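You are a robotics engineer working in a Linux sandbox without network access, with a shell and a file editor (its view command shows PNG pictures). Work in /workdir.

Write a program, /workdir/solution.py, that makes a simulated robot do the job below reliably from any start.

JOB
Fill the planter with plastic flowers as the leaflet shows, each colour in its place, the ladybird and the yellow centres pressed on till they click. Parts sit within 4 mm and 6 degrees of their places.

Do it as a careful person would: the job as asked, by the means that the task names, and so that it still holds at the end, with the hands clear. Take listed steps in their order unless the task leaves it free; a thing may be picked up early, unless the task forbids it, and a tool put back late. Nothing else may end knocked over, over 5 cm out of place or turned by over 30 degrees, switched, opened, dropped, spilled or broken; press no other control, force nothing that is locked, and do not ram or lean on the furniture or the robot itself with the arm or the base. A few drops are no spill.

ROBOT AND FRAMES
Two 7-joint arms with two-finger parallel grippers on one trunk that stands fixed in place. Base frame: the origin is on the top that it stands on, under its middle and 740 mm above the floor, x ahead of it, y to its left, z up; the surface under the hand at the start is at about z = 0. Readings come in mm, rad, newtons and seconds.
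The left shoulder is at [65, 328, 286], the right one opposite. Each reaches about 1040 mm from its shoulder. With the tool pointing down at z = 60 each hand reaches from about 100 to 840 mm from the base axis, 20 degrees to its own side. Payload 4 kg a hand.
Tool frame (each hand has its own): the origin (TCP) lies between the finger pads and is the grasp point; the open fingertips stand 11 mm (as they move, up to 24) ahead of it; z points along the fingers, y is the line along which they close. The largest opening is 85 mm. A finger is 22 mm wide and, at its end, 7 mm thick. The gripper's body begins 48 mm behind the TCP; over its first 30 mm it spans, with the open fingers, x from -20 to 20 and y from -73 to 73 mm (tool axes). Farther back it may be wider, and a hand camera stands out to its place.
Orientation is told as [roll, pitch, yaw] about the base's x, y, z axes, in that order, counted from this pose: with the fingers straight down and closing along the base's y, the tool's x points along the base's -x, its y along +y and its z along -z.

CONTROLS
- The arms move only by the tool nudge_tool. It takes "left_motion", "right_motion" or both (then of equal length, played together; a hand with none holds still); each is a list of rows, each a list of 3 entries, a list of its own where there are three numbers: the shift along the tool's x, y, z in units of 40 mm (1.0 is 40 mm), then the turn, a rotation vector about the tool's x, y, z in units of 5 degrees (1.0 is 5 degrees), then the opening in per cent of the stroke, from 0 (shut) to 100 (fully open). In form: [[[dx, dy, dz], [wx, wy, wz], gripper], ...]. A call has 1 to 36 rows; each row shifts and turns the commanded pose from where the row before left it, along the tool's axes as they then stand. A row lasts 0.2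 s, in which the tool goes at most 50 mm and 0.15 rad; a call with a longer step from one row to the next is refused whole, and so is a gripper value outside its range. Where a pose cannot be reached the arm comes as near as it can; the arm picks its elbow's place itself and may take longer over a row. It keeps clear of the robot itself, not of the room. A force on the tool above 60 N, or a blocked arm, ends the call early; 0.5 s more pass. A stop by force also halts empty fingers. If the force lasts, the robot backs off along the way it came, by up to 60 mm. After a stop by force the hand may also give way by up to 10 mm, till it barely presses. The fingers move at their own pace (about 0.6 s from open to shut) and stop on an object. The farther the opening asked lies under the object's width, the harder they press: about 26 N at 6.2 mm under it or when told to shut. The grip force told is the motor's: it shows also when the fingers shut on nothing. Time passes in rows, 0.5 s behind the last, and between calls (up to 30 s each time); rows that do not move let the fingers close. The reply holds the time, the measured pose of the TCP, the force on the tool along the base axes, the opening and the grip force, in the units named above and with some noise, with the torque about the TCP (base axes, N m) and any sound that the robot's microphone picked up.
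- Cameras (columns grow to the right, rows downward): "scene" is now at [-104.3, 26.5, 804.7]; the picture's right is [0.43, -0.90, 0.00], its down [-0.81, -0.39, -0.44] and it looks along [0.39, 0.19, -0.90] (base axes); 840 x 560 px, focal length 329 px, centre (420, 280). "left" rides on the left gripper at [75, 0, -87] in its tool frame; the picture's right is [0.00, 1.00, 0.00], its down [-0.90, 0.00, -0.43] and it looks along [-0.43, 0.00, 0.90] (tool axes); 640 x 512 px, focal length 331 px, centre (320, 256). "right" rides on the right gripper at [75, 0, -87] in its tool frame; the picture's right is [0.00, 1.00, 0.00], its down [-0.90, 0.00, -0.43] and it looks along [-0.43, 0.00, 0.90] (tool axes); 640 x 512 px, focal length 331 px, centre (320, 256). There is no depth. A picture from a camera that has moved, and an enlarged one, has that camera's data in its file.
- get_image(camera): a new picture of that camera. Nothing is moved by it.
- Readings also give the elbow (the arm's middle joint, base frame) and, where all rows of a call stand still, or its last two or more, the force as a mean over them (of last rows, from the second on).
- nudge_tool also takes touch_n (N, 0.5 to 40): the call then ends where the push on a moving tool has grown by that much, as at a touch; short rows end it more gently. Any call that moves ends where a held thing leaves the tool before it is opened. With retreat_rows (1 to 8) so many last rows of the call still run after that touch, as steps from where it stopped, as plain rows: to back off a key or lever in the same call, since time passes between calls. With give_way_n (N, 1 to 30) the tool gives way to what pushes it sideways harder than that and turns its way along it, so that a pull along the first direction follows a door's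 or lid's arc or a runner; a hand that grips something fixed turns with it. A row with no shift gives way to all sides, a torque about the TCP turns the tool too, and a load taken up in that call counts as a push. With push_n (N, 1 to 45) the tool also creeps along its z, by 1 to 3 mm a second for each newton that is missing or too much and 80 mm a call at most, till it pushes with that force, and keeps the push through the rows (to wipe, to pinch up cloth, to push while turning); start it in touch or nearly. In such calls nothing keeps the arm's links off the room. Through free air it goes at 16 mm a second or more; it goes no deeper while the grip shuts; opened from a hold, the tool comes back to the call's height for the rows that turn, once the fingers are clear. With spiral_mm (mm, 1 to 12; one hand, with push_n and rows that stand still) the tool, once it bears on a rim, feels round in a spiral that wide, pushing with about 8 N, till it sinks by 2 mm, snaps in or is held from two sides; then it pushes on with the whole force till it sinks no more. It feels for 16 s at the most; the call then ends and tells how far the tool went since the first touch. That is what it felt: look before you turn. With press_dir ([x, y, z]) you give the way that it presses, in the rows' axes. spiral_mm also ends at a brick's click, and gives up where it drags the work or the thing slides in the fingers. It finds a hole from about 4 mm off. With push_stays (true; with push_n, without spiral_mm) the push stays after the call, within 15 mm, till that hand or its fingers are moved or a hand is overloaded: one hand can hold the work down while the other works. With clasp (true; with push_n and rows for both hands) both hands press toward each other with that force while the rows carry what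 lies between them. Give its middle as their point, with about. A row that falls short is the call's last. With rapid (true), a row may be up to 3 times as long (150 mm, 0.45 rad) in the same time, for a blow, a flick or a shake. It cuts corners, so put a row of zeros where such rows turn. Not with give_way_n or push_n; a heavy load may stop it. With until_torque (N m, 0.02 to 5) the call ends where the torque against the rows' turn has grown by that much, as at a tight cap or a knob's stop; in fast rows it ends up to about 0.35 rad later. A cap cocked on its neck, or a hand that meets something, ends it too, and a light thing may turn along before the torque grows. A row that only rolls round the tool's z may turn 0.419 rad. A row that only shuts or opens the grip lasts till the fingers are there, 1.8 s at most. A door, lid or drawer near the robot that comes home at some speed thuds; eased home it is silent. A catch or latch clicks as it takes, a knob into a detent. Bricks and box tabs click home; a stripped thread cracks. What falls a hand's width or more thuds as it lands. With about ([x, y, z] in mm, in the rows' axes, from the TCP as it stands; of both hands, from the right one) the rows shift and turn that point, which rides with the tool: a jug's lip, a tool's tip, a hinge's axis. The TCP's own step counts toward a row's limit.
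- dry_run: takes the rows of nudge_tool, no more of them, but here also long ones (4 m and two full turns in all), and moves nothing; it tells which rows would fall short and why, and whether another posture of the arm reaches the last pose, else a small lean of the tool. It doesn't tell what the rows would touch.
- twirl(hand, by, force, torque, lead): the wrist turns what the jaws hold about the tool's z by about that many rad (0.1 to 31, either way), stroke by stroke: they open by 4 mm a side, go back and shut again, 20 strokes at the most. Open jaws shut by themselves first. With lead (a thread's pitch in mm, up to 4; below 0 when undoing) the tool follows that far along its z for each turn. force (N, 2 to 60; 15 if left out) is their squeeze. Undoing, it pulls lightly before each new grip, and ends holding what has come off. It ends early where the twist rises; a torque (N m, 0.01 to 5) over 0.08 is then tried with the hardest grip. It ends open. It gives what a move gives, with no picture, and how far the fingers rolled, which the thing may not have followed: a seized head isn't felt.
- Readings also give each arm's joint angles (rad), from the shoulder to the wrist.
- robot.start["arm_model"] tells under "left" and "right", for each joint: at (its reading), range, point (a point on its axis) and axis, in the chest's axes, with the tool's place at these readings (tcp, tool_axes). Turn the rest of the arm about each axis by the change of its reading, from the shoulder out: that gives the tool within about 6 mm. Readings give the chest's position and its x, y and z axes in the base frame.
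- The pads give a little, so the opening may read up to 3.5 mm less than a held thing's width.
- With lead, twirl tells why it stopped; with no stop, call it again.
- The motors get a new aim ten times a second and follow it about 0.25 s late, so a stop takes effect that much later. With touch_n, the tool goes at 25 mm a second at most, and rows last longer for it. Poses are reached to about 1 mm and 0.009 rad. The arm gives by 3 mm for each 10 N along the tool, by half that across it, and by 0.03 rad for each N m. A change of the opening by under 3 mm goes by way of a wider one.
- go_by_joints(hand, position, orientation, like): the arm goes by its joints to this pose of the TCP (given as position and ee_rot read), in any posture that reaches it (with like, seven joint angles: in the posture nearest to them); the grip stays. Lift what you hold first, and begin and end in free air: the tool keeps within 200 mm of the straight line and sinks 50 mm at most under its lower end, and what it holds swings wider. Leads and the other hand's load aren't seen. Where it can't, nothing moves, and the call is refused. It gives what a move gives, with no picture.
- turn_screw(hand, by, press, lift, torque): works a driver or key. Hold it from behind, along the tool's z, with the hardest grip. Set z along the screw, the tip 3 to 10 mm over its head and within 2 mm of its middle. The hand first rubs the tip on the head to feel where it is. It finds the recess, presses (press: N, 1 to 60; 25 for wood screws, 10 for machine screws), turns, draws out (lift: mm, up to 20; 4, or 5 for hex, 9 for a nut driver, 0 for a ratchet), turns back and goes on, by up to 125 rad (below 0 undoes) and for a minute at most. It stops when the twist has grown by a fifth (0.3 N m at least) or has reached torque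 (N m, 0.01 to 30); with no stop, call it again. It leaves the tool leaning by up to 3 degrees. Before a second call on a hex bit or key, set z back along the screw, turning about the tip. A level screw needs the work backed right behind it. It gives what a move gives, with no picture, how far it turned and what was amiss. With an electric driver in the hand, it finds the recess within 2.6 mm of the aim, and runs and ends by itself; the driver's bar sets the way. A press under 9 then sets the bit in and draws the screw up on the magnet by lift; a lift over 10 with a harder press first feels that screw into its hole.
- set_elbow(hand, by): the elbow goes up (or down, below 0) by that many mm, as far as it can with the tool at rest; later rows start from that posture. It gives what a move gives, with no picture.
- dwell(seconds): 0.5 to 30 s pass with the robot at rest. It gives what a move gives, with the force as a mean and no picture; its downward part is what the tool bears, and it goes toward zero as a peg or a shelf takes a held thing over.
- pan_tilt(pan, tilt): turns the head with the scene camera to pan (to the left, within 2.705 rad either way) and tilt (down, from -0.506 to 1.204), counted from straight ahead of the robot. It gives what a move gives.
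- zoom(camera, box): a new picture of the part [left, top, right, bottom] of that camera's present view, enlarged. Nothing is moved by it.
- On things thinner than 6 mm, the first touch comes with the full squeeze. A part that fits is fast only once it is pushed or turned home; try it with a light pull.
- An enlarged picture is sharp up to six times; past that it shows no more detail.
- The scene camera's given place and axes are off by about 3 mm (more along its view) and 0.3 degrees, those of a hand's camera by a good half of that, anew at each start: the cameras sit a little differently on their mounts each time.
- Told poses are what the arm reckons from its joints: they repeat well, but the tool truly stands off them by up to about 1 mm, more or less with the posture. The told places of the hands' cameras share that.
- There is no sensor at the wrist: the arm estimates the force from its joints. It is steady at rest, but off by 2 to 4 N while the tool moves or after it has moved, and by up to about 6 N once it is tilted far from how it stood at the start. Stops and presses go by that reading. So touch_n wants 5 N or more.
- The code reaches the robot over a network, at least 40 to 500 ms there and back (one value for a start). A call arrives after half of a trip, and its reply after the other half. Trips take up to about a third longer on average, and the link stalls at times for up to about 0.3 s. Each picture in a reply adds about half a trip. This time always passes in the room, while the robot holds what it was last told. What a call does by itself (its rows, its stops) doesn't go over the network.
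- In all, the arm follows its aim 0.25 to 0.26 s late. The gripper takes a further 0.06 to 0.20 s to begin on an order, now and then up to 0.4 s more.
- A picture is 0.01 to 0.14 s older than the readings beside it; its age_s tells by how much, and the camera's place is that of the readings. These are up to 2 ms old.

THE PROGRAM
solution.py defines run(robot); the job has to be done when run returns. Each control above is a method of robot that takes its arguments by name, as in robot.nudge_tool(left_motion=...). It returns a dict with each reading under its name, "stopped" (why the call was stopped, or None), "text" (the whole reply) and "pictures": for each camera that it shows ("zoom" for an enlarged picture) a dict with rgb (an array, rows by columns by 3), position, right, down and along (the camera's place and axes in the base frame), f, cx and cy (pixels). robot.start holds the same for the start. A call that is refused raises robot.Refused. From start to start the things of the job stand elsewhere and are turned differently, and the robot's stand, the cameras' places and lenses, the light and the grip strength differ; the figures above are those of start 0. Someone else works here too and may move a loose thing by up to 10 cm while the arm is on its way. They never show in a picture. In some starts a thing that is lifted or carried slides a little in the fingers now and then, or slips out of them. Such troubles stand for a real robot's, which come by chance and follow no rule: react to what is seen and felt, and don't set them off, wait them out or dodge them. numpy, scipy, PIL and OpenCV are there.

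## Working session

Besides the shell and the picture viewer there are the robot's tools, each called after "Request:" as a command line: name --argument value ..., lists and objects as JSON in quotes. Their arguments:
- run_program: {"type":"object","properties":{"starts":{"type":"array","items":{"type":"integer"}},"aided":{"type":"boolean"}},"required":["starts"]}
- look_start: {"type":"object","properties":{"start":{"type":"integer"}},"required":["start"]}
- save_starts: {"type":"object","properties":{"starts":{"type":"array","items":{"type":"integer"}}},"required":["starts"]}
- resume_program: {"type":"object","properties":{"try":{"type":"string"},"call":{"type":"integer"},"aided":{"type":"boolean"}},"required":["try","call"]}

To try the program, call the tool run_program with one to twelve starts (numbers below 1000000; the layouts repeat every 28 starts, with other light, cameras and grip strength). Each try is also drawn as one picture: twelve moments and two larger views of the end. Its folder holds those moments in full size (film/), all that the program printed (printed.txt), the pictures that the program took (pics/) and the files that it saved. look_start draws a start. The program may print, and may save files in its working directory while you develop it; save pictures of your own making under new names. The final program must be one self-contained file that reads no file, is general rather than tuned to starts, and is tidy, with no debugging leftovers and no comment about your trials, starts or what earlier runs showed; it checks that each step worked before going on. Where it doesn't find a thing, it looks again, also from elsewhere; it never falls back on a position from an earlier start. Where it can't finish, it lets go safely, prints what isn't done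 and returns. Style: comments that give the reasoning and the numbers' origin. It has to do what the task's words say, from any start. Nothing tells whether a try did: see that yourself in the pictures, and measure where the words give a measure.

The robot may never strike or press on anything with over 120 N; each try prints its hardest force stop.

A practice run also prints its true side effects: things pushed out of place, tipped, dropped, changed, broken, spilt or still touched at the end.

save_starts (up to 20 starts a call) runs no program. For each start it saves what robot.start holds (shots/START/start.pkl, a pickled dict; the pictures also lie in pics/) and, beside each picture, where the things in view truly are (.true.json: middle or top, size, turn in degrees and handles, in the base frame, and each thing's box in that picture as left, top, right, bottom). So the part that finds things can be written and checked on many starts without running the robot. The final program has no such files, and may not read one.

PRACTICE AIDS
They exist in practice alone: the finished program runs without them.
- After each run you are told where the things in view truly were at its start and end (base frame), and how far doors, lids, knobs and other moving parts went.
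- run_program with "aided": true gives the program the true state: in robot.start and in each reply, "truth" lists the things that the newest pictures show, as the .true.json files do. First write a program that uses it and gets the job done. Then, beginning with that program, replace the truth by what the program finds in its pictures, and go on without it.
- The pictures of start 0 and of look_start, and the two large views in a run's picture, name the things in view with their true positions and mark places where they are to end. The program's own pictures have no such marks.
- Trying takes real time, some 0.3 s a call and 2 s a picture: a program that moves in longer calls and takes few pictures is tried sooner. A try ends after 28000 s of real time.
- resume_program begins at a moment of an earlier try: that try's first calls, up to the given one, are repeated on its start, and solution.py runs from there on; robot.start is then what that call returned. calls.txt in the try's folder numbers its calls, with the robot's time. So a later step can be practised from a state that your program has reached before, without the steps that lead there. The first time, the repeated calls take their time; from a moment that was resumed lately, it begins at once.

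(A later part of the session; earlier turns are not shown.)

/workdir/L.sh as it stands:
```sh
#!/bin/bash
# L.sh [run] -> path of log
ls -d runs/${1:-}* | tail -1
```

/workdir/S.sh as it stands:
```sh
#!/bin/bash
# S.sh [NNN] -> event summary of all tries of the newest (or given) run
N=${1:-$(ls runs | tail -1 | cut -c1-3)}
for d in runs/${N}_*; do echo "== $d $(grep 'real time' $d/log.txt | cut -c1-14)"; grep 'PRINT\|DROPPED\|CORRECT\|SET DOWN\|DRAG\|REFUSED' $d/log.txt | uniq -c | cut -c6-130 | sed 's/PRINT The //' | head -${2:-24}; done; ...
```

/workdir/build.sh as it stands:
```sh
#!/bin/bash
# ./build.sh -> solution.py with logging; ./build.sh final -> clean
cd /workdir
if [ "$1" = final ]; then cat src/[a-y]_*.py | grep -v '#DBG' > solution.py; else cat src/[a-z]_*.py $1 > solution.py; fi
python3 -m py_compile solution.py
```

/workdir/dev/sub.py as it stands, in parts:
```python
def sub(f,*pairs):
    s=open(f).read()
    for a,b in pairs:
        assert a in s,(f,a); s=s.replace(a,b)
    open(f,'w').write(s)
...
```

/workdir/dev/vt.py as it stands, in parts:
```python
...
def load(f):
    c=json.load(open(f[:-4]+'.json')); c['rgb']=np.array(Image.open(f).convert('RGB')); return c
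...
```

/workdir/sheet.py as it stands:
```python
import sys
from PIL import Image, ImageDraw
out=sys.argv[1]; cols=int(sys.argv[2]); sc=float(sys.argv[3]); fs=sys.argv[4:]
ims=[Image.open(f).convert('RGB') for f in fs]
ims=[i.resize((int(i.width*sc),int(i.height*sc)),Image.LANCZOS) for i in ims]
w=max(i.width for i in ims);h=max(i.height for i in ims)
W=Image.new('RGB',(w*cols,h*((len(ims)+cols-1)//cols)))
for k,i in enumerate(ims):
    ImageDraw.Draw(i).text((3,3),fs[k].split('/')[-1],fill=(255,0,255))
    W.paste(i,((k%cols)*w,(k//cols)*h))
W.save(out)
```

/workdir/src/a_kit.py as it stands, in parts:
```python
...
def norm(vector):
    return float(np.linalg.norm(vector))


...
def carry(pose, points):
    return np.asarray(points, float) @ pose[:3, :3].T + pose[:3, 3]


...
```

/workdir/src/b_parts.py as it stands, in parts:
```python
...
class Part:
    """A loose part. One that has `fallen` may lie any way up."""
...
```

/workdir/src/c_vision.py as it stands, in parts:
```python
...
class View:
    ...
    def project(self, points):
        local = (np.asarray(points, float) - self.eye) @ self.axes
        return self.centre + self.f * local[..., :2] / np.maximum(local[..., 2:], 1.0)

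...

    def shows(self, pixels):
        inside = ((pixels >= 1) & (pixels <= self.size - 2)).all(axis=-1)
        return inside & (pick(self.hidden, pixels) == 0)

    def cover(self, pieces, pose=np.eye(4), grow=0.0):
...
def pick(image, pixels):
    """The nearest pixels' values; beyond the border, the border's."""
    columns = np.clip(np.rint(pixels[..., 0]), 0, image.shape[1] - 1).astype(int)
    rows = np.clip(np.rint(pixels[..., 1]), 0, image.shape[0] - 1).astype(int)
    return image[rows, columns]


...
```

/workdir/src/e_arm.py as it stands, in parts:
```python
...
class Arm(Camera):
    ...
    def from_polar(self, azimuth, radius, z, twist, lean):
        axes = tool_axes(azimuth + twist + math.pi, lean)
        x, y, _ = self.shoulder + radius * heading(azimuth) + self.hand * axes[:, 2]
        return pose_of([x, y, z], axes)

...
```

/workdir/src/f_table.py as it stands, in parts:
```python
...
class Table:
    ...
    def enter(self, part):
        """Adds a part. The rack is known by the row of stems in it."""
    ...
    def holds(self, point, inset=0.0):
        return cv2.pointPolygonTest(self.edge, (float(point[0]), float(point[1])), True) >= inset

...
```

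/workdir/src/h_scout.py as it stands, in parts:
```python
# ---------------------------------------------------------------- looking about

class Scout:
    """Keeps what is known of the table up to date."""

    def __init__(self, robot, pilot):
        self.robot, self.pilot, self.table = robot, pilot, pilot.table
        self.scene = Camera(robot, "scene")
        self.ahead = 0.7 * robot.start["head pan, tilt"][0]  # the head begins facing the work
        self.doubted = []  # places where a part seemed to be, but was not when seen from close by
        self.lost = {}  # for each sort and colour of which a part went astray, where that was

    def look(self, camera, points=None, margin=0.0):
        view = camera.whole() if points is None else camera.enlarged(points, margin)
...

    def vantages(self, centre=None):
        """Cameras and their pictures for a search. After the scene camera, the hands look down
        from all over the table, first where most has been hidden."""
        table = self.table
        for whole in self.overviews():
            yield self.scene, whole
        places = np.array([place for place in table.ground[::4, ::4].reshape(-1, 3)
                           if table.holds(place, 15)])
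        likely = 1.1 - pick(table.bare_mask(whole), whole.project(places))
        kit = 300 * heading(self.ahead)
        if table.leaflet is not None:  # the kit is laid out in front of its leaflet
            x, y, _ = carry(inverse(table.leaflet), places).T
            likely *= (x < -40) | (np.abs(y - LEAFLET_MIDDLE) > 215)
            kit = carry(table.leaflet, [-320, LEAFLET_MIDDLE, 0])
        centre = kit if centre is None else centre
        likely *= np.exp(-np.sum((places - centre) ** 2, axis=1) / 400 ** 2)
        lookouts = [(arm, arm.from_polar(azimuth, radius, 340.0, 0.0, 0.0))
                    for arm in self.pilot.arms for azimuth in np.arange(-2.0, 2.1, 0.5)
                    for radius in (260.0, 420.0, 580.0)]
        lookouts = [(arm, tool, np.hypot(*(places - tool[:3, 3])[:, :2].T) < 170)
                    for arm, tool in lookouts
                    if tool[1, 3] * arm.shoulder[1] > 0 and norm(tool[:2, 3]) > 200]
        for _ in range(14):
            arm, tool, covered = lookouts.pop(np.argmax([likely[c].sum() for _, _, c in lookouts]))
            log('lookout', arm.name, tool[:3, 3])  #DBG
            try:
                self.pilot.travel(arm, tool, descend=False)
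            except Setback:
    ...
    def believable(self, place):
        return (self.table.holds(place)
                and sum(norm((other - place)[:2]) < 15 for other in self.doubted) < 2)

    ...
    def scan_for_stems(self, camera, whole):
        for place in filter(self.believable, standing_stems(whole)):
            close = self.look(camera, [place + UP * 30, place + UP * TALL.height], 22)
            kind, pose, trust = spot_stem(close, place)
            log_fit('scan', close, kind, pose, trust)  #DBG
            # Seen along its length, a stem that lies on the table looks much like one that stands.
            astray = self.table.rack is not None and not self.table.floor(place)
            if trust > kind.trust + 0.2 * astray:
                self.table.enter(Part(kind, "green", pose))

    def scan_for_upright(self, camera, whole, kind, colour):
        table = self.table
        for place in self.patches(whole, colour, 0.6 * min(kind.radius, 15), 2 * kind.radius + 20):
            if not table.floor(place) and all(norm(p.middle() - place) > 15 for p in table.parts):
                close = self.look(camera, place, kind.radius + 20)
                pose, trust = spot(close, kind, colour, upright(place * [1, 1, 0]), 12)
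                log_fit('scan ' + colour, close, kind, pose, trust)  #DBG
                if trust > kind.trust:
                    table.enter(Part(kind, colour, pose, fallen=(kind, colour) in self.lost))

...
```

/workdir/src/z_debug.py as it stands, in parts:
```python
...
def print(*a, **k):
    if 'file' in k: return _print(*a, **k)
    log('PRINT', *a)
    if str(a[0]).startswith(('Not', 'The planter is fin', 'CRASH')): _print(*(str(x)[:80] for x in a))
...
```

```bash
cd /workdir && ls runs | tail -8; ls runs/028_start28 | head -30; grep -n 'purple\|lookout' runs/028_start28/log.txt | head -40; cat P.sh V.sh; cat dev/vt.py
```

```text
025_start32
025_start38
026_start32
026_start38
027_start29
027_start38
028_start28
028_start30
calls.txt
dbg
dbg_001.jpg
dbg_002.jpg
dbg_003.jpg
dbg_004.jpg
dbg_005.jpg
dbg_006.jpg
dbg_007.jpg
dbg_008.jpg
dbg_009.jpg
dbg_010.jpg
dbg_011.jpg
dbg_012.jpg
dbg_013.jpg
dbg_014.jpg
dbg_015.jpg
dbg_016.jpg
dbg_017.jpg
dbg_018.jpg
dbg_019.jpg
dbg_020.jpg
dbg_021.jpg
dbg_022.jpg
dbg_023.jpg
dbg_024.jpg
dbg_025.jpg
dbg_026.jpg
dbg_027.jpg
dbg_028.jpg
35:planter [236.55  90.35   0.  ] yaw -23.4 tilt 0.0 leaflet [508.2   17.64   0.  ] yaw 0.9 tilt 0.0 ['red', 'white', 'purple', 'orange', 'pink']
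227:#66 scan purple head [ 212.61 -516.99    0.28] yaw -3.0 tilt 0.0 share 0.00
271:#75 scan purple head [ 255.46 -813.04   -0.03] yaw -28.4 tilt 0.0 share 0.63
686:===== purple head of flower 3 1 cpu 102 real 908
695:#164 scan purple head [ 245.87 -797.53   -0.01] yaw -8.7 tilt 0.0 share 0.00
696:PRINT The purple head of flower 3: it is no longer where it was seen.
697:===== purple head of flower 3 2 cpu 104 real 926
701:#166 scan purple head [ 225.11 -503.35   -0.08] yaw 1.1 tilt 0.0 share 0.00
702:lookout right [  89.61 -748.85  340.  ]
709:#171 scan purple head [ 248.38 -799.58   -0.  ] yaw 1.1 tilt 0.0 share 0.00
710:#172 scan purple head [ 228.95 -487.96    0.01] yaw 1.4 tilt 0.0 share 0.00
711:lookout right [ 100.93 -908.45  340.  ]
718:#176 scan purple head [ 248.54 -798.57   -0.01] yaw -5.5 tilt 0.0 share 0.00
719:#177 scan purple head [ 227.77 -483.13   -0.  ] yaw -3.0 tilt 0.0 share 0.00
720:lookout right [ 200.38 -548.68  340.  ]
727:#181 scan purple head [ 225.39 -494.56    0.01] yaw 0.2 tilt 0.0 share 0.00
728:lookout right [ 373.28 -817.95  340.  ]
735:#185 scan purple head [ 245.12 -797.06   -0.01] yaw 1.9 tilt 0.0 share 0.00
736:#186 scan purple head [ 220.67 -485.45    0.07] yaw -1.1 tilt 0.0 share 0.00
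737:lookout right [ 568.9  -607.97  340.  ]
744:#191 scan purple head [ 239.74 -800.26    0.02] yaw 1.2 tilt 0.0 share 0.04
745:#192 scan purple head [ 214.29 -492.73    0.01] yaw 0.9 tilt 0.0 share 0.00
746:lookout right [ -48.3  -566.32  340.  ]
752:#195 scan purple head [ 250.16 -798.83   -0.02] yaw 1.0 tilt 0.0 share 0.21
753:#196 scan purple head [ 234.67 -494.79   -0.02] yaw 10.9 tilt 0.0 share 0.00
754:lookout right [ 288.07 -454.55  340.  ]
760:#199 scan purple head [ 243.87 -801.51    0.  ] yaw -1.5 tilt 0.0 share 0.00
761:#200 scan purple head [ 222.17 -497.84    0.  ] yaw 0.2 tilt 0.0 share 0.00
762:lookout right [ 286.83 -683.32  340.  ]
768:#204 scan purple head [ 244.32 -799.9    -0.  ] yaw 0.1 tilt 0.0 share 0.00
769:#205 scan purple head [ 222.51 -490.77    0.04] yaw 1.9 tilt 0.0 share 0.00
770:lookout right [-181.47 -857.29  340.  ]
775:#208 scan purple head [ 257.7  -793.74    0.19] yaw -0.6 tilt 0.0 share 0.06
776:#209 scan purple head [ 236.69 -485.65   -0.12] yaw 3.1 tilt 0.0 share 0.00
777:lookout right [  78.29 -589.25  340.  ]
782:#211 scan purple head [ 230.13 -494.34   -0.  ] yaw 4.2 tilt 0.0 share 0.00
783:lookout right [ 479.9 -329.9  340. ]
791:#215 scan purple head [ 240.51 -806.17    0.15] yaw -2.0 tilt 0.0 share 0.05
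792:#216 scan purple head [ 215.16 -501.62    0.04] yaw 5.0 tilt 0.0 share 0.00
793:lookout right [ 428.48 -531.26  340.  ]
#!/bin/bash
# P.sh run cols scale n1 n2 ... -> pics/a.png of those dbg pictures
R=$(./L.sh $1); C=$2; S=$3; shift 3; F=""; for n in "$@"; do F="$F $R/dbg_$(printf %03d $n).jpg"; done; python3 sheet.py pics/a.png $C $S $F
#!/bin/bash
# V.sh run from-pattern -> condensed log
R=$(./L.sh $1); sed -n "/${2:-=====}/,\$p" $R/log.txt | grep -v '^ *File\|^    [ a-z~]\|travel>' | sed 's/stopped in row \([0-9]*\) ([a-z]* hand): the force on the tool changed.*commanded/TOUCH/; s/np.float64//g; s/ q3 [-0-9.]*//' | cut -c1-${3:-170}
import json,glob,pickle,time,sys
from PIL import Image
for f in sorted(glob.glob('/workdir/src/[a-y]_*.py')): exec(open(f).read())
def load(f):
    c=json.load(open(f[:-4]+'.json')); c['rgb']=np.array(Image.open(f).convert('RGB')); return c
def save(f,im): Image.fromarray(np.asarray(im,np.uint8)).save('/workdir/pics/'+f)
def tile(ims,cols):
    h=max(i.shape[0] for i in ims);w=max(i.shape[1] for i in ims)
    W=np.zeros((h*((len(ims)+cols-1)//cols),w*cols,3),np.uint8)
    for k,i in enumerate(ims):
        if i.ndim==2: i=np.dstack([i]*3)
        W[k//cols*h:k//cols*h+i.shape[0],k%cols*w:k%cols*w+i.shape[1]]=i
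    return W
def draw(v,pieces,pose,im=None,col=(255,0,255)):
    im=v.rgb.astype(np.uint8).copy() if im is None else im
    p,n=outline(v,pieces,pose,1.0)
    for u in v.project(carry(pose,p)): cv2.circle(im,(int(u[0]*8),int(u[1]*8)),10,col,-1,cv2.LINE_AA,3)
    return im
def pp(T): return '%s yaw %.1f tilt %.1f'%(T[:3,3].round(2),np.degrees(yaw_of(T)),np.degrees(tilt_of(T)))

def log(*a): pass
log_reply=log_fit=log_table=log_end=log
```

View /workdir/start0/pics/000_scene.png

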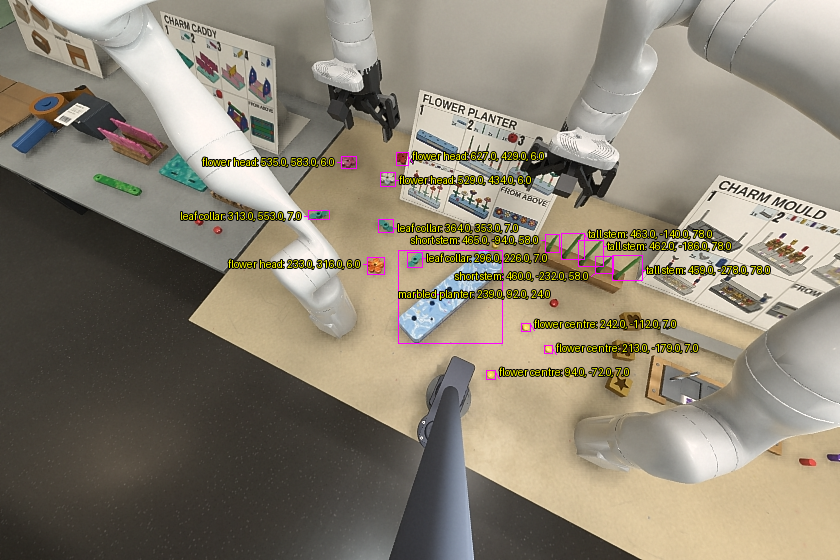

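```bash
cd /workdir && cat L.sh; ./P.sh 028_start28 3 0.6 66 75 164; python3 - <<'E'
import json,glob,numpy as np
# distribution of kit parts relative to planter & leaflet
import pickle
for s in range(28):
    things={}
    for f in glob.glob(f'/workdir/shots/{s}/pics/*.true.json'):
        t=json.load(open(f))
        t=t if isinstance(t,list) else t.get('things',t)
        for o in t:
            things[(o['name'],tuple(np.round(o.get('middle',o.get('top'))[:2])))]=o
    pl=[k[1] for k in things if 'planter' in k[0]]
    ks=[k for k in things if any(w in k[0] for w in ('flower','collar','stem','lady'))]
    P=np.array([k[1] for k in ks])
    print(s,pl,len(ks),'x',P[:,0].min(),P[:,0].max(),'y',P[:,1].min(),P[:,1].max(), 'maxd',np.linalg.norm(P-pl[0],axis=1).max().round() if pl else None)
E
```

```text
#!/bin/bash
# L.sh [run] -> path of log
ls -d runs/${1:-}* | tail -1Traceback (most recent call last):
  File "<stdin>", line 10, in <module>
TypeError: 'NoneType' object is not subscriptable
```

View /workdir/pics/a.png

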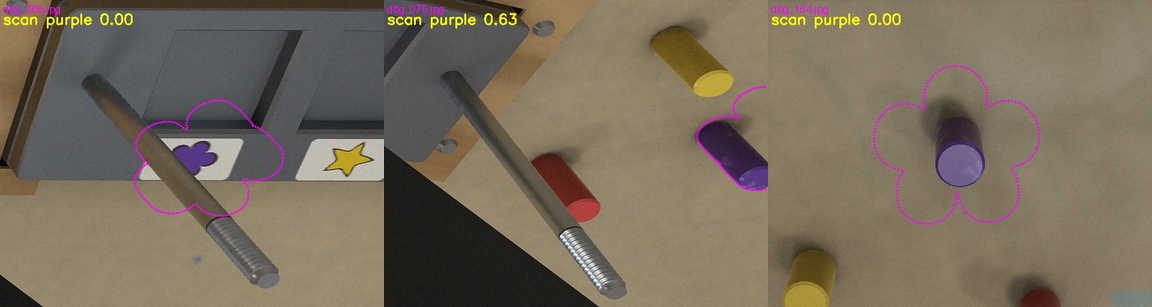

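```bash
cd /workdir && ls shots/0 shots/0/pics; head -c 700 shots/0/pics/*scene*.true.json
```

```text
shots/0:
pics
start.pkl

shots/0/pics:
000_left.json
000_left.png
000_left.true.json
000_right.json
000_right.png
000_right.true.json
000_scene.json
000_scene.png
000_scene.true.json
{"time_s": 0.0, "things": [{"name": "marbled planter", "centre": [239.0, 92.0, 24.0], "size": [310.0, 74.0, 47.0], "yaw": -23.0, "tilt": 0, "foot_top_z": [0.0, 47.0], "box": [398, 250, 502, 343]}, {"name": "tall stem", "centre": [463.0, -140.0, 78.0], "size": [12.0, 12.0, 144.0], "yaw": -92.0, "tilt": 0, "foot_top_z": [6.0, 151.0], "box": [561, 233, 584, 259]}, {"name": "flower head", "centre": [627.0, 429.0, 6.0], "size": [49.0, 48.0, 12.0], "yaw": -151.0, "tilt": 0, "foot_top_z": [0.0, 12.0], "box": [396, 152, 408, 165]}, {"name": "leaf collar", "centre": [364.0, 353.0, 7.0], "size": [62.0, 20.0, 14.0], "yaw": -108.0, "tilt": 0, "foot_top_z": [0.0, 14.0], "box": [378, 219, 393, 232]}, {"na# Notes (kit geometry, measured)
```

```bash
cd /workdir && python3 - <<'E'
import json,glob,numpy as np
for s in range(28):
    things={}
    for f in glob.glob(f'/workdir/shots/{s}/pics/*.true.json'):
        for o in json.load(open(f))['things']:
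            if 'centre' in o: things[(o['name'],tuple(o['centre'][:2]))]=o
    pl=[k[1] for k in things if 'marbled planter' in k[0]]
    ks=[k for k in things if any(w in k[0] for w in ('flower','collar','stem','lady'))]
    P=np.array([k[1] for k in ks])
    print(s,pl,len(ks),'x',P[:,0].min(),P[:,0].max(),'y',P[:,1].min(),P[:,1].max(), 'maxd',np.linalg.norm(P-pl[0],axis=1).max().round() if pl else None, sorted(set(k[0] for k in things)-set(k[0] for k in ks)))
E
```

```text
0 [(239.0, 92.0)] 15 x 94.0 627.0 y -278.0 583.0 maxd 573.0 ['marbled planter']
1 [(379.0, 153.0)] 15 x 153.0 548.0 y -236.0 579.0 maxd 444.0 ['marbled planter']
2 [(250.0, 10.0)] 15 x 141.0 418.0 y -427.0 393.0 maxd 465.0 ['marbled planter']
3 [(162.0, 118.0)] 15 x 261.0 610.0 y -347.0 445.0 maxd 575.0 ['marbled planter']
4 [(213.0, -39.0)] 15 x 44.0 501.0 y -474.0 395.0 maxd 513.0 ['marbled planter']
5 [(310.0, -21.0)] 15 x 113.0 477.0 y -370.0 352.0 maxd 384.0 ['marbled planter']
6 [(274.0, 17.0)] 15 x 174.0 588.0 y -379.0 472.0 maxd 519.0 ['marbled planter']
7 [(246.0, 31.0)] 15 x 197.0 565.0 y -399.0 384.0 maxd 522.0 ['marbled planter']
8 [(311.0, 63.0)] 15 x 144.0 643.0 y -337.0 356.0 maxd 443.0 ['marbled planter']
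9 [(221.0, -91.0)] 15 x 141.0 541.0 y -447.0 333.0 maxd 531.0 ['marbled planter']
10 [(176.0, 193.0)] 15 x 177.0 626.0 y -183.0 525.0 maxd 503.0 ['marbled planter']
11 [(156.0, 133.0)] 15 x 187.0 538.0 y -313.0 521.0 maxd 587.0 ['marbled planter']
12 [(300.0, 60.0)] 15 x 171.0 613.0 y -369.0 529.0 maxd 471.0 ['marbled planter']
13 [(235.0, -68.0)] 15 x 80.0 571.0 y -473.0 404.0 maxd 579.0 ['marbled planter']
14 [(230.0, 184.0)] 15 x 165.0 505.0 y -344.0 462.0 maxd 537.0 ['marbled planter']
15 [(207.0, -7.0)] 15 x 176.0 568.0 y -425.0 422.0 maxd 517.0 ['marbled planter']
16 [(315.0, 71.0)] 15 x 159.0 515.0 y -369.0 489.0 maxd 467.0 ['marbled planter']
17 [(183.0, 549.0)] 15 x 104.0 642.0 y 129.0 869.0 maxd 535.0 ['marbled planter']
18 [(241.0, -46.0)] 15 x 148.0 561.0 y -441.0 401.0 maxd 486.0 ['marbled planter']
19 [(290.0, -42.0)] 15 x 155.0 580.0 y -414.0 373.0 maxd 506.0 ['marbled planter']
20 [(334.0, -50.0)] 15 x 146.0 497.0 y -467.0 428.0 maxd 482.0 ['marbled planter']
21 [(345.0, 46.0)] 15 x 141.0 525.0 y -378.0 515.0 maxd 471.0 ['marbled planter']
22 [(263.0, 17.0)] 15 x 136.0 483.0 y -383.0 422.0 maxd 446.0 ['marbled planter']
23 [(256.0, 239.0)] 15 x 210.0 539.0 y -197.0 641.0 maxd 477.0 ['marbled planter']
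24 [(303.0, 82.0)] 15 x 144.0 562.0 y -321.0 508.0 maxd 479.0 ['marbled planter']
25 [(197.0, -104.0)] 15 x 76.0 652.0 y -448.0 409.0 maxd 595.0 ['marbled planter']
26 [(315.0, 75.0)] 15 x 153.0 507.0 y -390.0 473.0 maxd 503.0 ['marbled planter']
27 [(203.0, 93.0)] 15 x 113.0 541.0 y -230.0 515.0 maxd 541.0 ['marbled planter']
```

```bash
cd /workdir && cat dev/sub.py && python3 - <<'E'
exec(open('/workdir/dev/sub.py').read())
sub('src/h_scout.py',
('''# ---------------------------------------------------------------- looking about

''','''# ---------------------------------------------------------------- looking about

KIT_SPREAD = 750.0  # a kit is laid out within about 600 mm, and a part may be moved by 100


'''),
('''        self.lost = {}  # for each sort and colour of which a part went astray, where that was
''','''        self.lost = {}  # for each sort and colour of which a part went astray, where that was
        self.searches = 0
'''),
('''    def vantages(self, centre=None):
        """Cameras and their pictures for a search. After the scene camera, the hands look down
        from all over the table, first where most has been hidden."""''',
'''    def vantages(self, last_seen=None):
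        """Cameras and their pictures for a search. After the scene camera, the hands look down
        from all over the table, first where the thing was last seen or most has been hidden."""'''),
('''        centre = kit if centre is None else centre
        likely *= np.exp(-np.sum((places - centre) ** 2, axis=1) / 400 ** 2)
        lookouts = [(arm, arm.from_polar(azimuth, radius, 340.0, 0.0, 0.0))
                    for arm in self.pilot.arms for azimuth in np.arange(-2.0, 2.1, 0.5)
                    for radius in (260.0, 420.0, 580.0)]
''','''        areas = [(kit, 450)] + [(last_seen, 200)] * (last_seen is not None)
        likely *= sum(np.exp(-np.sum((places - middle) ** 2, axis=1) / spread ** 2) / spread ** 2
                      for middle, spread in areas)
        # Each search looks from other angles than the one before.
        aside, twist = [(0.0, 0.0), (0.17, 2.0), (-0.17, -2.0)][self.searches % 3]
        self.searches += 1
        lookouts = [(arm, arm.from_polar(azimuth + aside, radius, 340.0, twist, 0.0))
                    for arm in self.pilot.arms for azimuth in np.arange(-2.0, 2.1, 0.5)
                    for radius in (260.0, 420.0, 580.0)]
'''),
('''        return (self.table.holds(place)
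                and sum''','''        return (self.table.holds(place) and norm(place - self.table.planter[:3, 3]) < KIT_SPREAD
                and sum'''),
('''            if trust > kind.trust + 0.2 * astray:
''','''            if trust > kind.trust + 0.2 * astray and close.frames(kind.pieces[1:], pose):
'''),
('''                if trust > kind.trust:
                    table.enter(Part(kind, colour, pose, fallen=(kind''','''                if trust > kind.trust and close.frames(kind.pieces, pose):
                    table.enter(Part(kind, colour, pose, fallen=(kind'''),
('''            if trust > kind.trust:
                return self.table.enter(''','''            if trust > kind.trust and close.frames(kind.pieces, pose):
                return self.table.enter('''),
)
sub('src/c_vision.py',
('''    def shows(self, pixels):
        inside = ((pixels >= 1) & (pixels <= self.size - 2)).all(axis=-1)
        return inside & (pick(self.hidden, pixels) == 0)
''','''    def contains(self, pixels):
        return ((pixels >= 1) & (pixels <= self.size - 2)).all(axis=-1)

    def shows(self, pixels):
        return self.contains(pixels) & (pick(self.hidden, pixels) == 0)

    def frames(self, pieces, pose):
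        """Whether the body is in the picture; a scrap of outline at its border fits anything."""
        return self.contains(self.project(carry(pose, np.vstack(pieces)))).mean() > 0.85
'''))
E
./build.sh; grep -n '=====' runs/028_start28/log.txt | head -20; sed -n 686,692p runs/028_start28/log.txt | cut -c1-150; grep -n '' runs/028_start28/calls.txt | sed -n '1,3p'
```

```text
def sub(f,*pairs):
    s=open(f).read()
    for a,b in pairs:
        assert a in s,(f,a); s=s.replace(a,b)
    open(f,'w').write(s)
def between(f,a,b,new):
    s=open(f).read(); i=s.index(a); j=s.index(b,i) if b else len(s); open(f,'w').write(s[:i]+new+s[j:])
85:===== red ladybird 1 cpu 26 real 135
116:===== green short stem of flower 2 1 cpu 31 real 178
154:===== green short stem of flower 4 1 cpu 35 real 228
190:===== green tall stem of flower 1 1 cpu 40 real 271
222:===== green tall stem of flower 3 1 cpu 44 real 314
265:===== green tall stem of flower 5 1 cpu 49 real 361
298:===== teal leaf collar of flower 1 1 cpu 54 real 397
335:===== teal leaf collar of flower 3 1 cpu 58 real 446
378:===== teal leaf collar of flower 5 1 cpu 61 real 501
421:===== white head of flower 2 1 cpu 65 real 563
460:===== yellow centre of flower 2 1 cpu 70 real 615
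499:===== orange head of flower 4 1 cpu 75 real 664
544:===== yellow centre of flower 4 1 cpu 80 real 725
561:===== yellow centre of flower 4 2 cpu 84 real 752
607:===== red head of flower 1 1 cpu 92 real 809
647:===== yellow centre of flower 1 1 cpu 97 real 864
686:===== purple head of flower 3 1 cpu 102 real 908
697:===== purple head of flower 3 2 cpu 104 real 926
808:===== purple head of flower 3 3 cpu 136 real 1091
920:===== purple head of flower 3 4 cpu 167 real 1257
===== purple head of flower 3 1 cpu 102 real 908
  . l 1059.8 travel>follow>move [131.8, 149.3, 419.9] [0.0, 0.002, 1.436] F [-0.5, -0.5, 0.0] w 26.5 0.2 q3 -0.065  
  . l 1063.4 travel>park>travel>follow>swing [339.0, 313.5, 420.3] [0.004, 0.0, 2.733] F [-0.5, -1.1, 0.2] w 26.5 0.0 q3 0.065  
  . l 1067.3 travel>park>travel>follow>swing [235.2, 650.0, 419.9] [0.003, 0.002, -2.241] F [0.4, -0.3, 1.2] w 26.5 0.1 q3 0.101  
  . l 1071.3 travel>park>travel>follow>swing [-205.4, 694.0, 420.2] [-0.003, 0.0, -0.941] F [1.8, -0.3, 1.0] w 26.5 0.1 q3 0.07  
  . r 1075.0 approach>hover>travel>follow>swing [256.2, -812.9, 420.2] [0.003, -0.002, 1.7] F [-2.1, 0.7, -1.0] w 55.2 0.1 q3 0.014  
  . r 1077.7 hover>travel>move [255.4, -813.2, 156.5] [0.002, -0.003, 1.7] F [-1.0, 1.0, 0.7] w 55.2 0.0 q3 0.005  
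1:1 2.0 s nudge_tool
2:2 4.0 s nudge_tool
3:3 5.4 s pan_tilt
```

Request:
run_program --starts '[28,32,14,27]' --aided true

```text
start 28: the program ran to its end; ended at 1352 s after 766 calls; force stops 0; side effects: none; picture: runs/029_start28/film.png
truly, at the start (base frame, mm): marbled planter middle [239.0, 92.0, 24.0], turned -23.0 degrees; tall stem middle [463.0, -140.0, 78.0], turned -92.0 degrees; flower head middle [627.0, 429.0, 6.0], turned -151.0 degrees; leaf collar middle [364.0, 353.0, 7.0], turned -108.0 degrees; short stem middle [460.0, -232.0, 58.0], turned -92.0 degrees; flower head middle [529.0, 434.0, 6.0], turned -12.0 degrees; tall stem middle [462.0, -186.0, 78.0], turned -92.0 degrees; leaf collar middle [296.0, 226.0, 7.0], turned -14.0 degrees; short stem middle [465.0, -94.0, 58.0], turned -92.0 degrees; flower head middle [233.0, 316.0, 6.0], turned -125.0 degrees; tall stem middle [459.0, -278.0, 78.0], turned -92.0 degrees; flower head middle [535.0, 583.0, 6.0], turned -75.0 degrees; leaf collar middle [313.0, 553.0, 7.0], turned 134.0 degrees; flower centre middle [213.0, -179.0, 7.0], turned -85.0 degrees; flower centre middle [242.0, -112.0, 7.0], turned 142.0 degrees; flower centre middle [94.0, -72.0, 7.0], turned 117.0 degrees
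truly, at the end (base frame, mm): marbled planter middle [239.0, 92.0, 24.0], turned -23.0 degrees; tall stem middle [132.0, 149.0, 84.0], turned 64.0 degrees; flower head middle [135.0, 148.0, 143.0], turned -23.0 degrees; leaf collar middle [243.0, 101.0, 77.0], turned -23.0 degrees; short stem middle [298.0, 78.0, 64.0], turned -100.0 degrees; flower head middle [188.0, 123.0, 103.0], turned -95.0 degrees; tall stem middle [243.0, 101.0, 84.0], turned -25.0 degrees; flower head middle [245.0, 101.0, 143.0], turned -23.0 degrees; leaf collar middle [132.0, 148.0, 77.0], turned -23.0 degrees; short stem middle [188.0, 125.0, 64.0], turned 65.0 degrees; flower head middle [298.0, 76.0, 103.0], turned -96.0 degrees; tall stem middle [353.0, 54.0, 84.0], turned -39.0 degrees; flower head middle [351.0, 53.0, 143.0], turned -167.0 degrees; leaf collar middle [353.0, 54.0, 77.0], turned -23.0 degrees; flower centre middle [243.0, 101.0, 156.0], turned -64.0 degrees; flower centre middle [298.0, 78.0, 116.0], turned 149.0 degrees
The planter is finished.

start 32: the program ran to its end; ended at 1867 s after 987 calls; force stops 0; side effects: none; picture: runs/029_start32/film.png
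truly, at the start (base frame, mm): marbled planter middle [213.0, -39.0, 24.0], turned -143.0 degrees; tall stem middle [485.0, -336.0, 78.0], turned -90.0 degrees; flower head middle [380.0, 395.0, 6.0], turned 87.0 degrees; leaf collar middle [274.0, 314.0, 7.0], turned -95.0 degrees; short stem middle [485.0, -428.0, 58.0], turned -90.0 degrees; flower head middle [447.0, -67.0, 6.0], turned 74.0 degrees; tall stem middle [485.0, -382.0, 78.0], turned -90.0 degrees; flower head middle [496.0, 361.0, 6.0], turned -95.0 degrees; leaf collar middle [134.0, 248.0, 7.0], turned 55.0 degrees; short stem middle [485.0, -290.0, 58.0], turned -90.0 degrees; flower head middle [219.0, 209.0, 6.0], turned 114.0 degrees; tall stem middle [485.0, -474.0, 78.0], turned -90.0 degrees; flower head middle [436.0, 195.0, 6.0], turned 53.0 degrees; leaf collar middle [501.0, 278.0, 7.0], turned 64.0 degrees; flower centre middle [148.0, -255.0, 7.0], turned 176.0 degrees; flower centre middle [44.0, -248.0, 7.0], turned -70.0 degrees
truly, at the end (base frame, mm): marbled planter middle [213.0, -37.0, 24.0], turned -143.0 degrees; tall stem middle [314.0, 28.0, 84.0], turned -53.0 degrees; flower head middle [315.0, 30.0, 143.0], turned 73.0 degrees; leaf collar middle [219.0, -45.0, 77.0], turned 37.0 degrees; short stem middle [171.0, -81.0, 64.0], turned -54.0 degrees; flower head middle [268.0, -10.0, 103.0], turned -72.0 degrees; tall stem middle [219.0, -45.0, 84.0], turned -24.0 degrees; flower head middle [218.0, -46.0, 143.0], turned -143.0 degrees; leaf collar middle [315.0, 28.0, 77.0], turned -143.0 degrees; short stem middle [267.0, -8.0, 64.0], turned 111.0 degrees; flower head middle [174.0, -80.0, 103.0], turned 1.0 degrees; tall stem middle [124.0, -118.0, 84.0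], turned -38.0 degrees; flower head middle [122.0, -117.0, 143.0], turned 145.0 degrees; leaf collar middle [124.0, -118.0, 77.0], turned -143.0 degrees; flower centre middle [314.0, 28.0, 156.0], turned 123.0 degrees; flower centre middle [124.0, -117.0, 156.0], turned -108.0 degrees
The planter is finished.

start 14: the program ran to its end; ended at 1079 s after 777 calls; force stops 0; side effects: none; picture: runs/029_start14/film.png
truly, at the start (base frame, mm): marbled planter middle [230.0, 184.0, 24.0], turned 174.0 degrees; tall stem middle [393.0, -223.0, 78.0], turned -118.0 degrees; flower head middle [410.0, 462.0, 6.0], turned -142.0 degrees; leaf collar middle [314.0, -21.0, 7.0], turned -44.0 degrees; short stem middle [350.0, -304.0, 58.0], turned -118.0 degrees; flower head middle [269.0, 280.0, 6.0], turned -178.0 degrees; tall stem middle [371.0, -263.0, 78.0], turned -118.0 degrees; flower head middle [505.0, 306.0, 6.0], turned 54.0 degrees; leaf collar middle [429.0, 14.0, 7.0], turned -29.0 degrees; short stem middle [415.0, -182.0, 58.0], turned -118.0 degrees; flower head middle [319.0, 385.0, 6.0], turned 176.0 degrees; tall stem middle [328.0, -344.0, 78.0], turned -118.0 degrees; flower head middle [236.0, 67.0, 6.0], turned -50.0 degrees; leaf collar middle [165.0, 329.0, 7.0], turned -141.0 degrees; flower centre middle [398.0, -44.0, 7.0], turned -140.0 degrees; flower centre middle [171.0, 105.0, 7.0], turned -169.0 degrees
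truly, at the end (base frame, mm): marbled planter middle [230.0, 184.0, 24.0], turned 174.0 degrees; tall stem middle [348.0, 162.0, 84.0], turned -83.0 degrees; flower head middle [346.0, 161.0, 143.0], turned 175.0 degrees; leaf collar middle [229.0, 173.0, 77.0], turned -6.0 degrees; short stem middle [169.0, 180.0, 64.0], turned -94.0 degrees; flower head middle [286.0, 167.0, 103.0], turned 174.0 degrees; tall stem middle [229.0, 174.0, 84.0], turned -63.0 degrees; flower head middle [231.0, 172.0, 143.0], turned -41.0 degrees; leaf collar middle [109.0, 185.0, 77.0], turned 174.0 degrees; short stem middle [288.0, 167.0, 64.0], turned 71.0 degrees; flower head middle [168.0, 182.0, 103.0], turned 102.0 degrees; tall stem middle [109.0, 186.0, 84.0], turned -79.0 degrees; flower head middle [109.0, 184.0, 143.0], turned -113.0 degrees; leaf collar middle [348.0, 162.0, 77.0], turned -6.0 degrees; flower centre middle [229.0, 174.0, 156.0], turned -132.0 degrees; flower centre middle [288.0, 167.0, 116.0], turned -55.0 degrees
The planter is finished.

start 27: the program ran to its end; ended at 453 s after 290 calls; force stops 0; side effects: none; picture: runs/029_start27/film.png
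truly, at the start (base frame, mm): marbled planter middle [203.0, 93.0, 24.0], turned -1.0 degrees; tall stem middle [443.0, -92.0, 78.0], turned -88.0 degrees; flower head middle [167.0, 257.0, 6.0], turned -119.0 degrees; leaf collar middle [183.0, 336.0, 7.0], turned 142.0 degrees; short stem middle [447.0, -184.0, 58.0], turned -88.0 degrees; flower head middle [541.0, 515.0, 6.0], turned -92.0 degrees; tall stem middle [445.0, -138.0, 78.0], turned -88.0 degrees; short stem middle [441.0, -46.0, 58.0], turned -88.0 degrees; flower head middle [252.0, 438.0, 6.0], turned 20.0 degrees; tall stem middle [449.0, -230.0, 78.0], turned -88.0 degrees; flower head middle [448.0, 30.0, 6.0], turned -57.0 degrees; leaf collar middle [405.0, 463.0, 7.0], turned 32.0 degrees; flower centre middle [241.0, 195.0, 7.0], turned 67.0 degrees; flower centre middle [113.0, 16.0, 7.0], turned -60.0 degrees; flower centre middle [152.0, -63.0, 7.0], turned 86.0 degrees; flower centre middle [271.0, 272.0, 7.0], turned 24.0 degrees
truly, at the end (base frame, mm): marbled planter middle [203.0, 93.0, 24.0], turned -1.0 degrees; tall stem middle [381.0, 208.0, 6.0], turned -94.0 degrees; flower head middle [167.0, 257.0, 6.0], turned -119.0 degrees; leaf collar middle [183.0, 336.0, 7.0], turned 142.0 degrees; short stem middle [263.0, 102.0, 64.0], turned -78.0 degrees; flower head middle [541.0, 515.0, 6.0], turned -92.0 degrees; tall stem middle [445.0, -138.0, 78.0], turned -88.0 degrees; flower head middle [276.0, 600.0, 6.0], turned 153.0 degrees; short stem middle [144.0, 103.0, 64.0], turned -89.0 degrees; flower head middle [252.0, 438.0, 6.0], turned 20.0 degrees; tall stem middle [449.0, -230.0, 78.0], turned -88.0 degrees; flower head middle [448.0, 30.0, 6.0], turned -57.0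 degrees; leaf collar middle [405.0, 463.0, 7.0], turned 32.0 degrees; flower centre middle [241.0, 195.0, 7.0], turned 67.0 degrees; flower centre middle [113.0, 16.0, 7.0], turned -60.0 degrees; flower centre middle [152.0, -63.0, 7.0], turned 86.0 degrees
Not done: green tall stem of flower 1, green tall stem of flower 3, green tall stem of flo
```

```bash
cd /workdir && ./S.sh 029 30; python3 sheet.py pics/a.png 2 0.6 runs/029_start28/end.jpg runs/029_start32/end.jpg runs/029_start14/end.jpg runs/029_start27/end.jpg
```

```text
== runs/029_start14 real time 1042
 1 SET DOWN [372.01 292.01   0.02] yaw 149.6 tilt 0.1 [ 82. -10.]
 1 teal leaf collar of flower 1: it is no longer where it was seen.
 1 planter is finished.
== runs/029_start27 real time 415.
 1 green tall stem of flower 1: the right arm did not arrive (stopped (right hand): the held thing left the tool; t
 1 DROPPED [ 83.21 103.68 181.74] yaw -0.6 tilt 0.1
 3 green tall stem of flower 1: it is not to be seen in its seat.
 1 SET DOWN [412.   212.19   6.  ] yaw 90.2 tilt 90.0 [115. -15.]
 1 SET DOWN [340.   212.13   0.01] yaw 0.1 tilt 0.1 [101. -30.]
 1 green tall stem of flower 1: the right arm did not arrive (stopped in row 7 (right hand): the held thing left th
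 1 DROPPED [412.23 214.42 210.94] yaw 26.3 tilt 90.1
 7 green tall stem of flower 1: the right arm did not arrive (it fell short).
 3 PRINT Clearing the right hand: the right arm did not arrive (it fell short).
 1 PRINT Not done: green tall stem of flower 1, green tall stem of flower 3, green tall stem of flower 5, teal leaf collar of
== runs/029_start28 real time 1163
 1 teal leaf collar of flower 3: it is no longer where it was seen.
 1 planter is finished.
== runs/029_start32 real time 1535
 1 teal leaf collar of flower 3: it is no longer where it was seen.
 1 SWING REFUSED
 1 yellow centre of flower 3: the left arm did not arrive (it fell short).
 1 SWING REFUSED
 1 yellow centre of flower 5: the left arm did not arrive (it fell short).
 1 SWING REFUSED
 1 yellow centre of flower 5: the left arm did not arrive (it fell short).
 1 DRAG left [-79.  40.] [45.  0.  0.]
 1 yellow centre of flower 5: the fingers could not get at it.
 1 SWING REFUSED
 1 yellow centre of flower 5: the left arm did not arrive (it fell short).
 1 DRAG left [-79.  40.] [45.  0.  0.]
 1 yellow centre of flower 5: the fingers could not get at it.
 1 DRAG left [-80.  40.] [45.  0.  0.]
 1 yellow centre of flower 5: the fingers could not get at it.
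 1 planter is finished.
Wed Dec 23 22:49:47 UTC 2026
```

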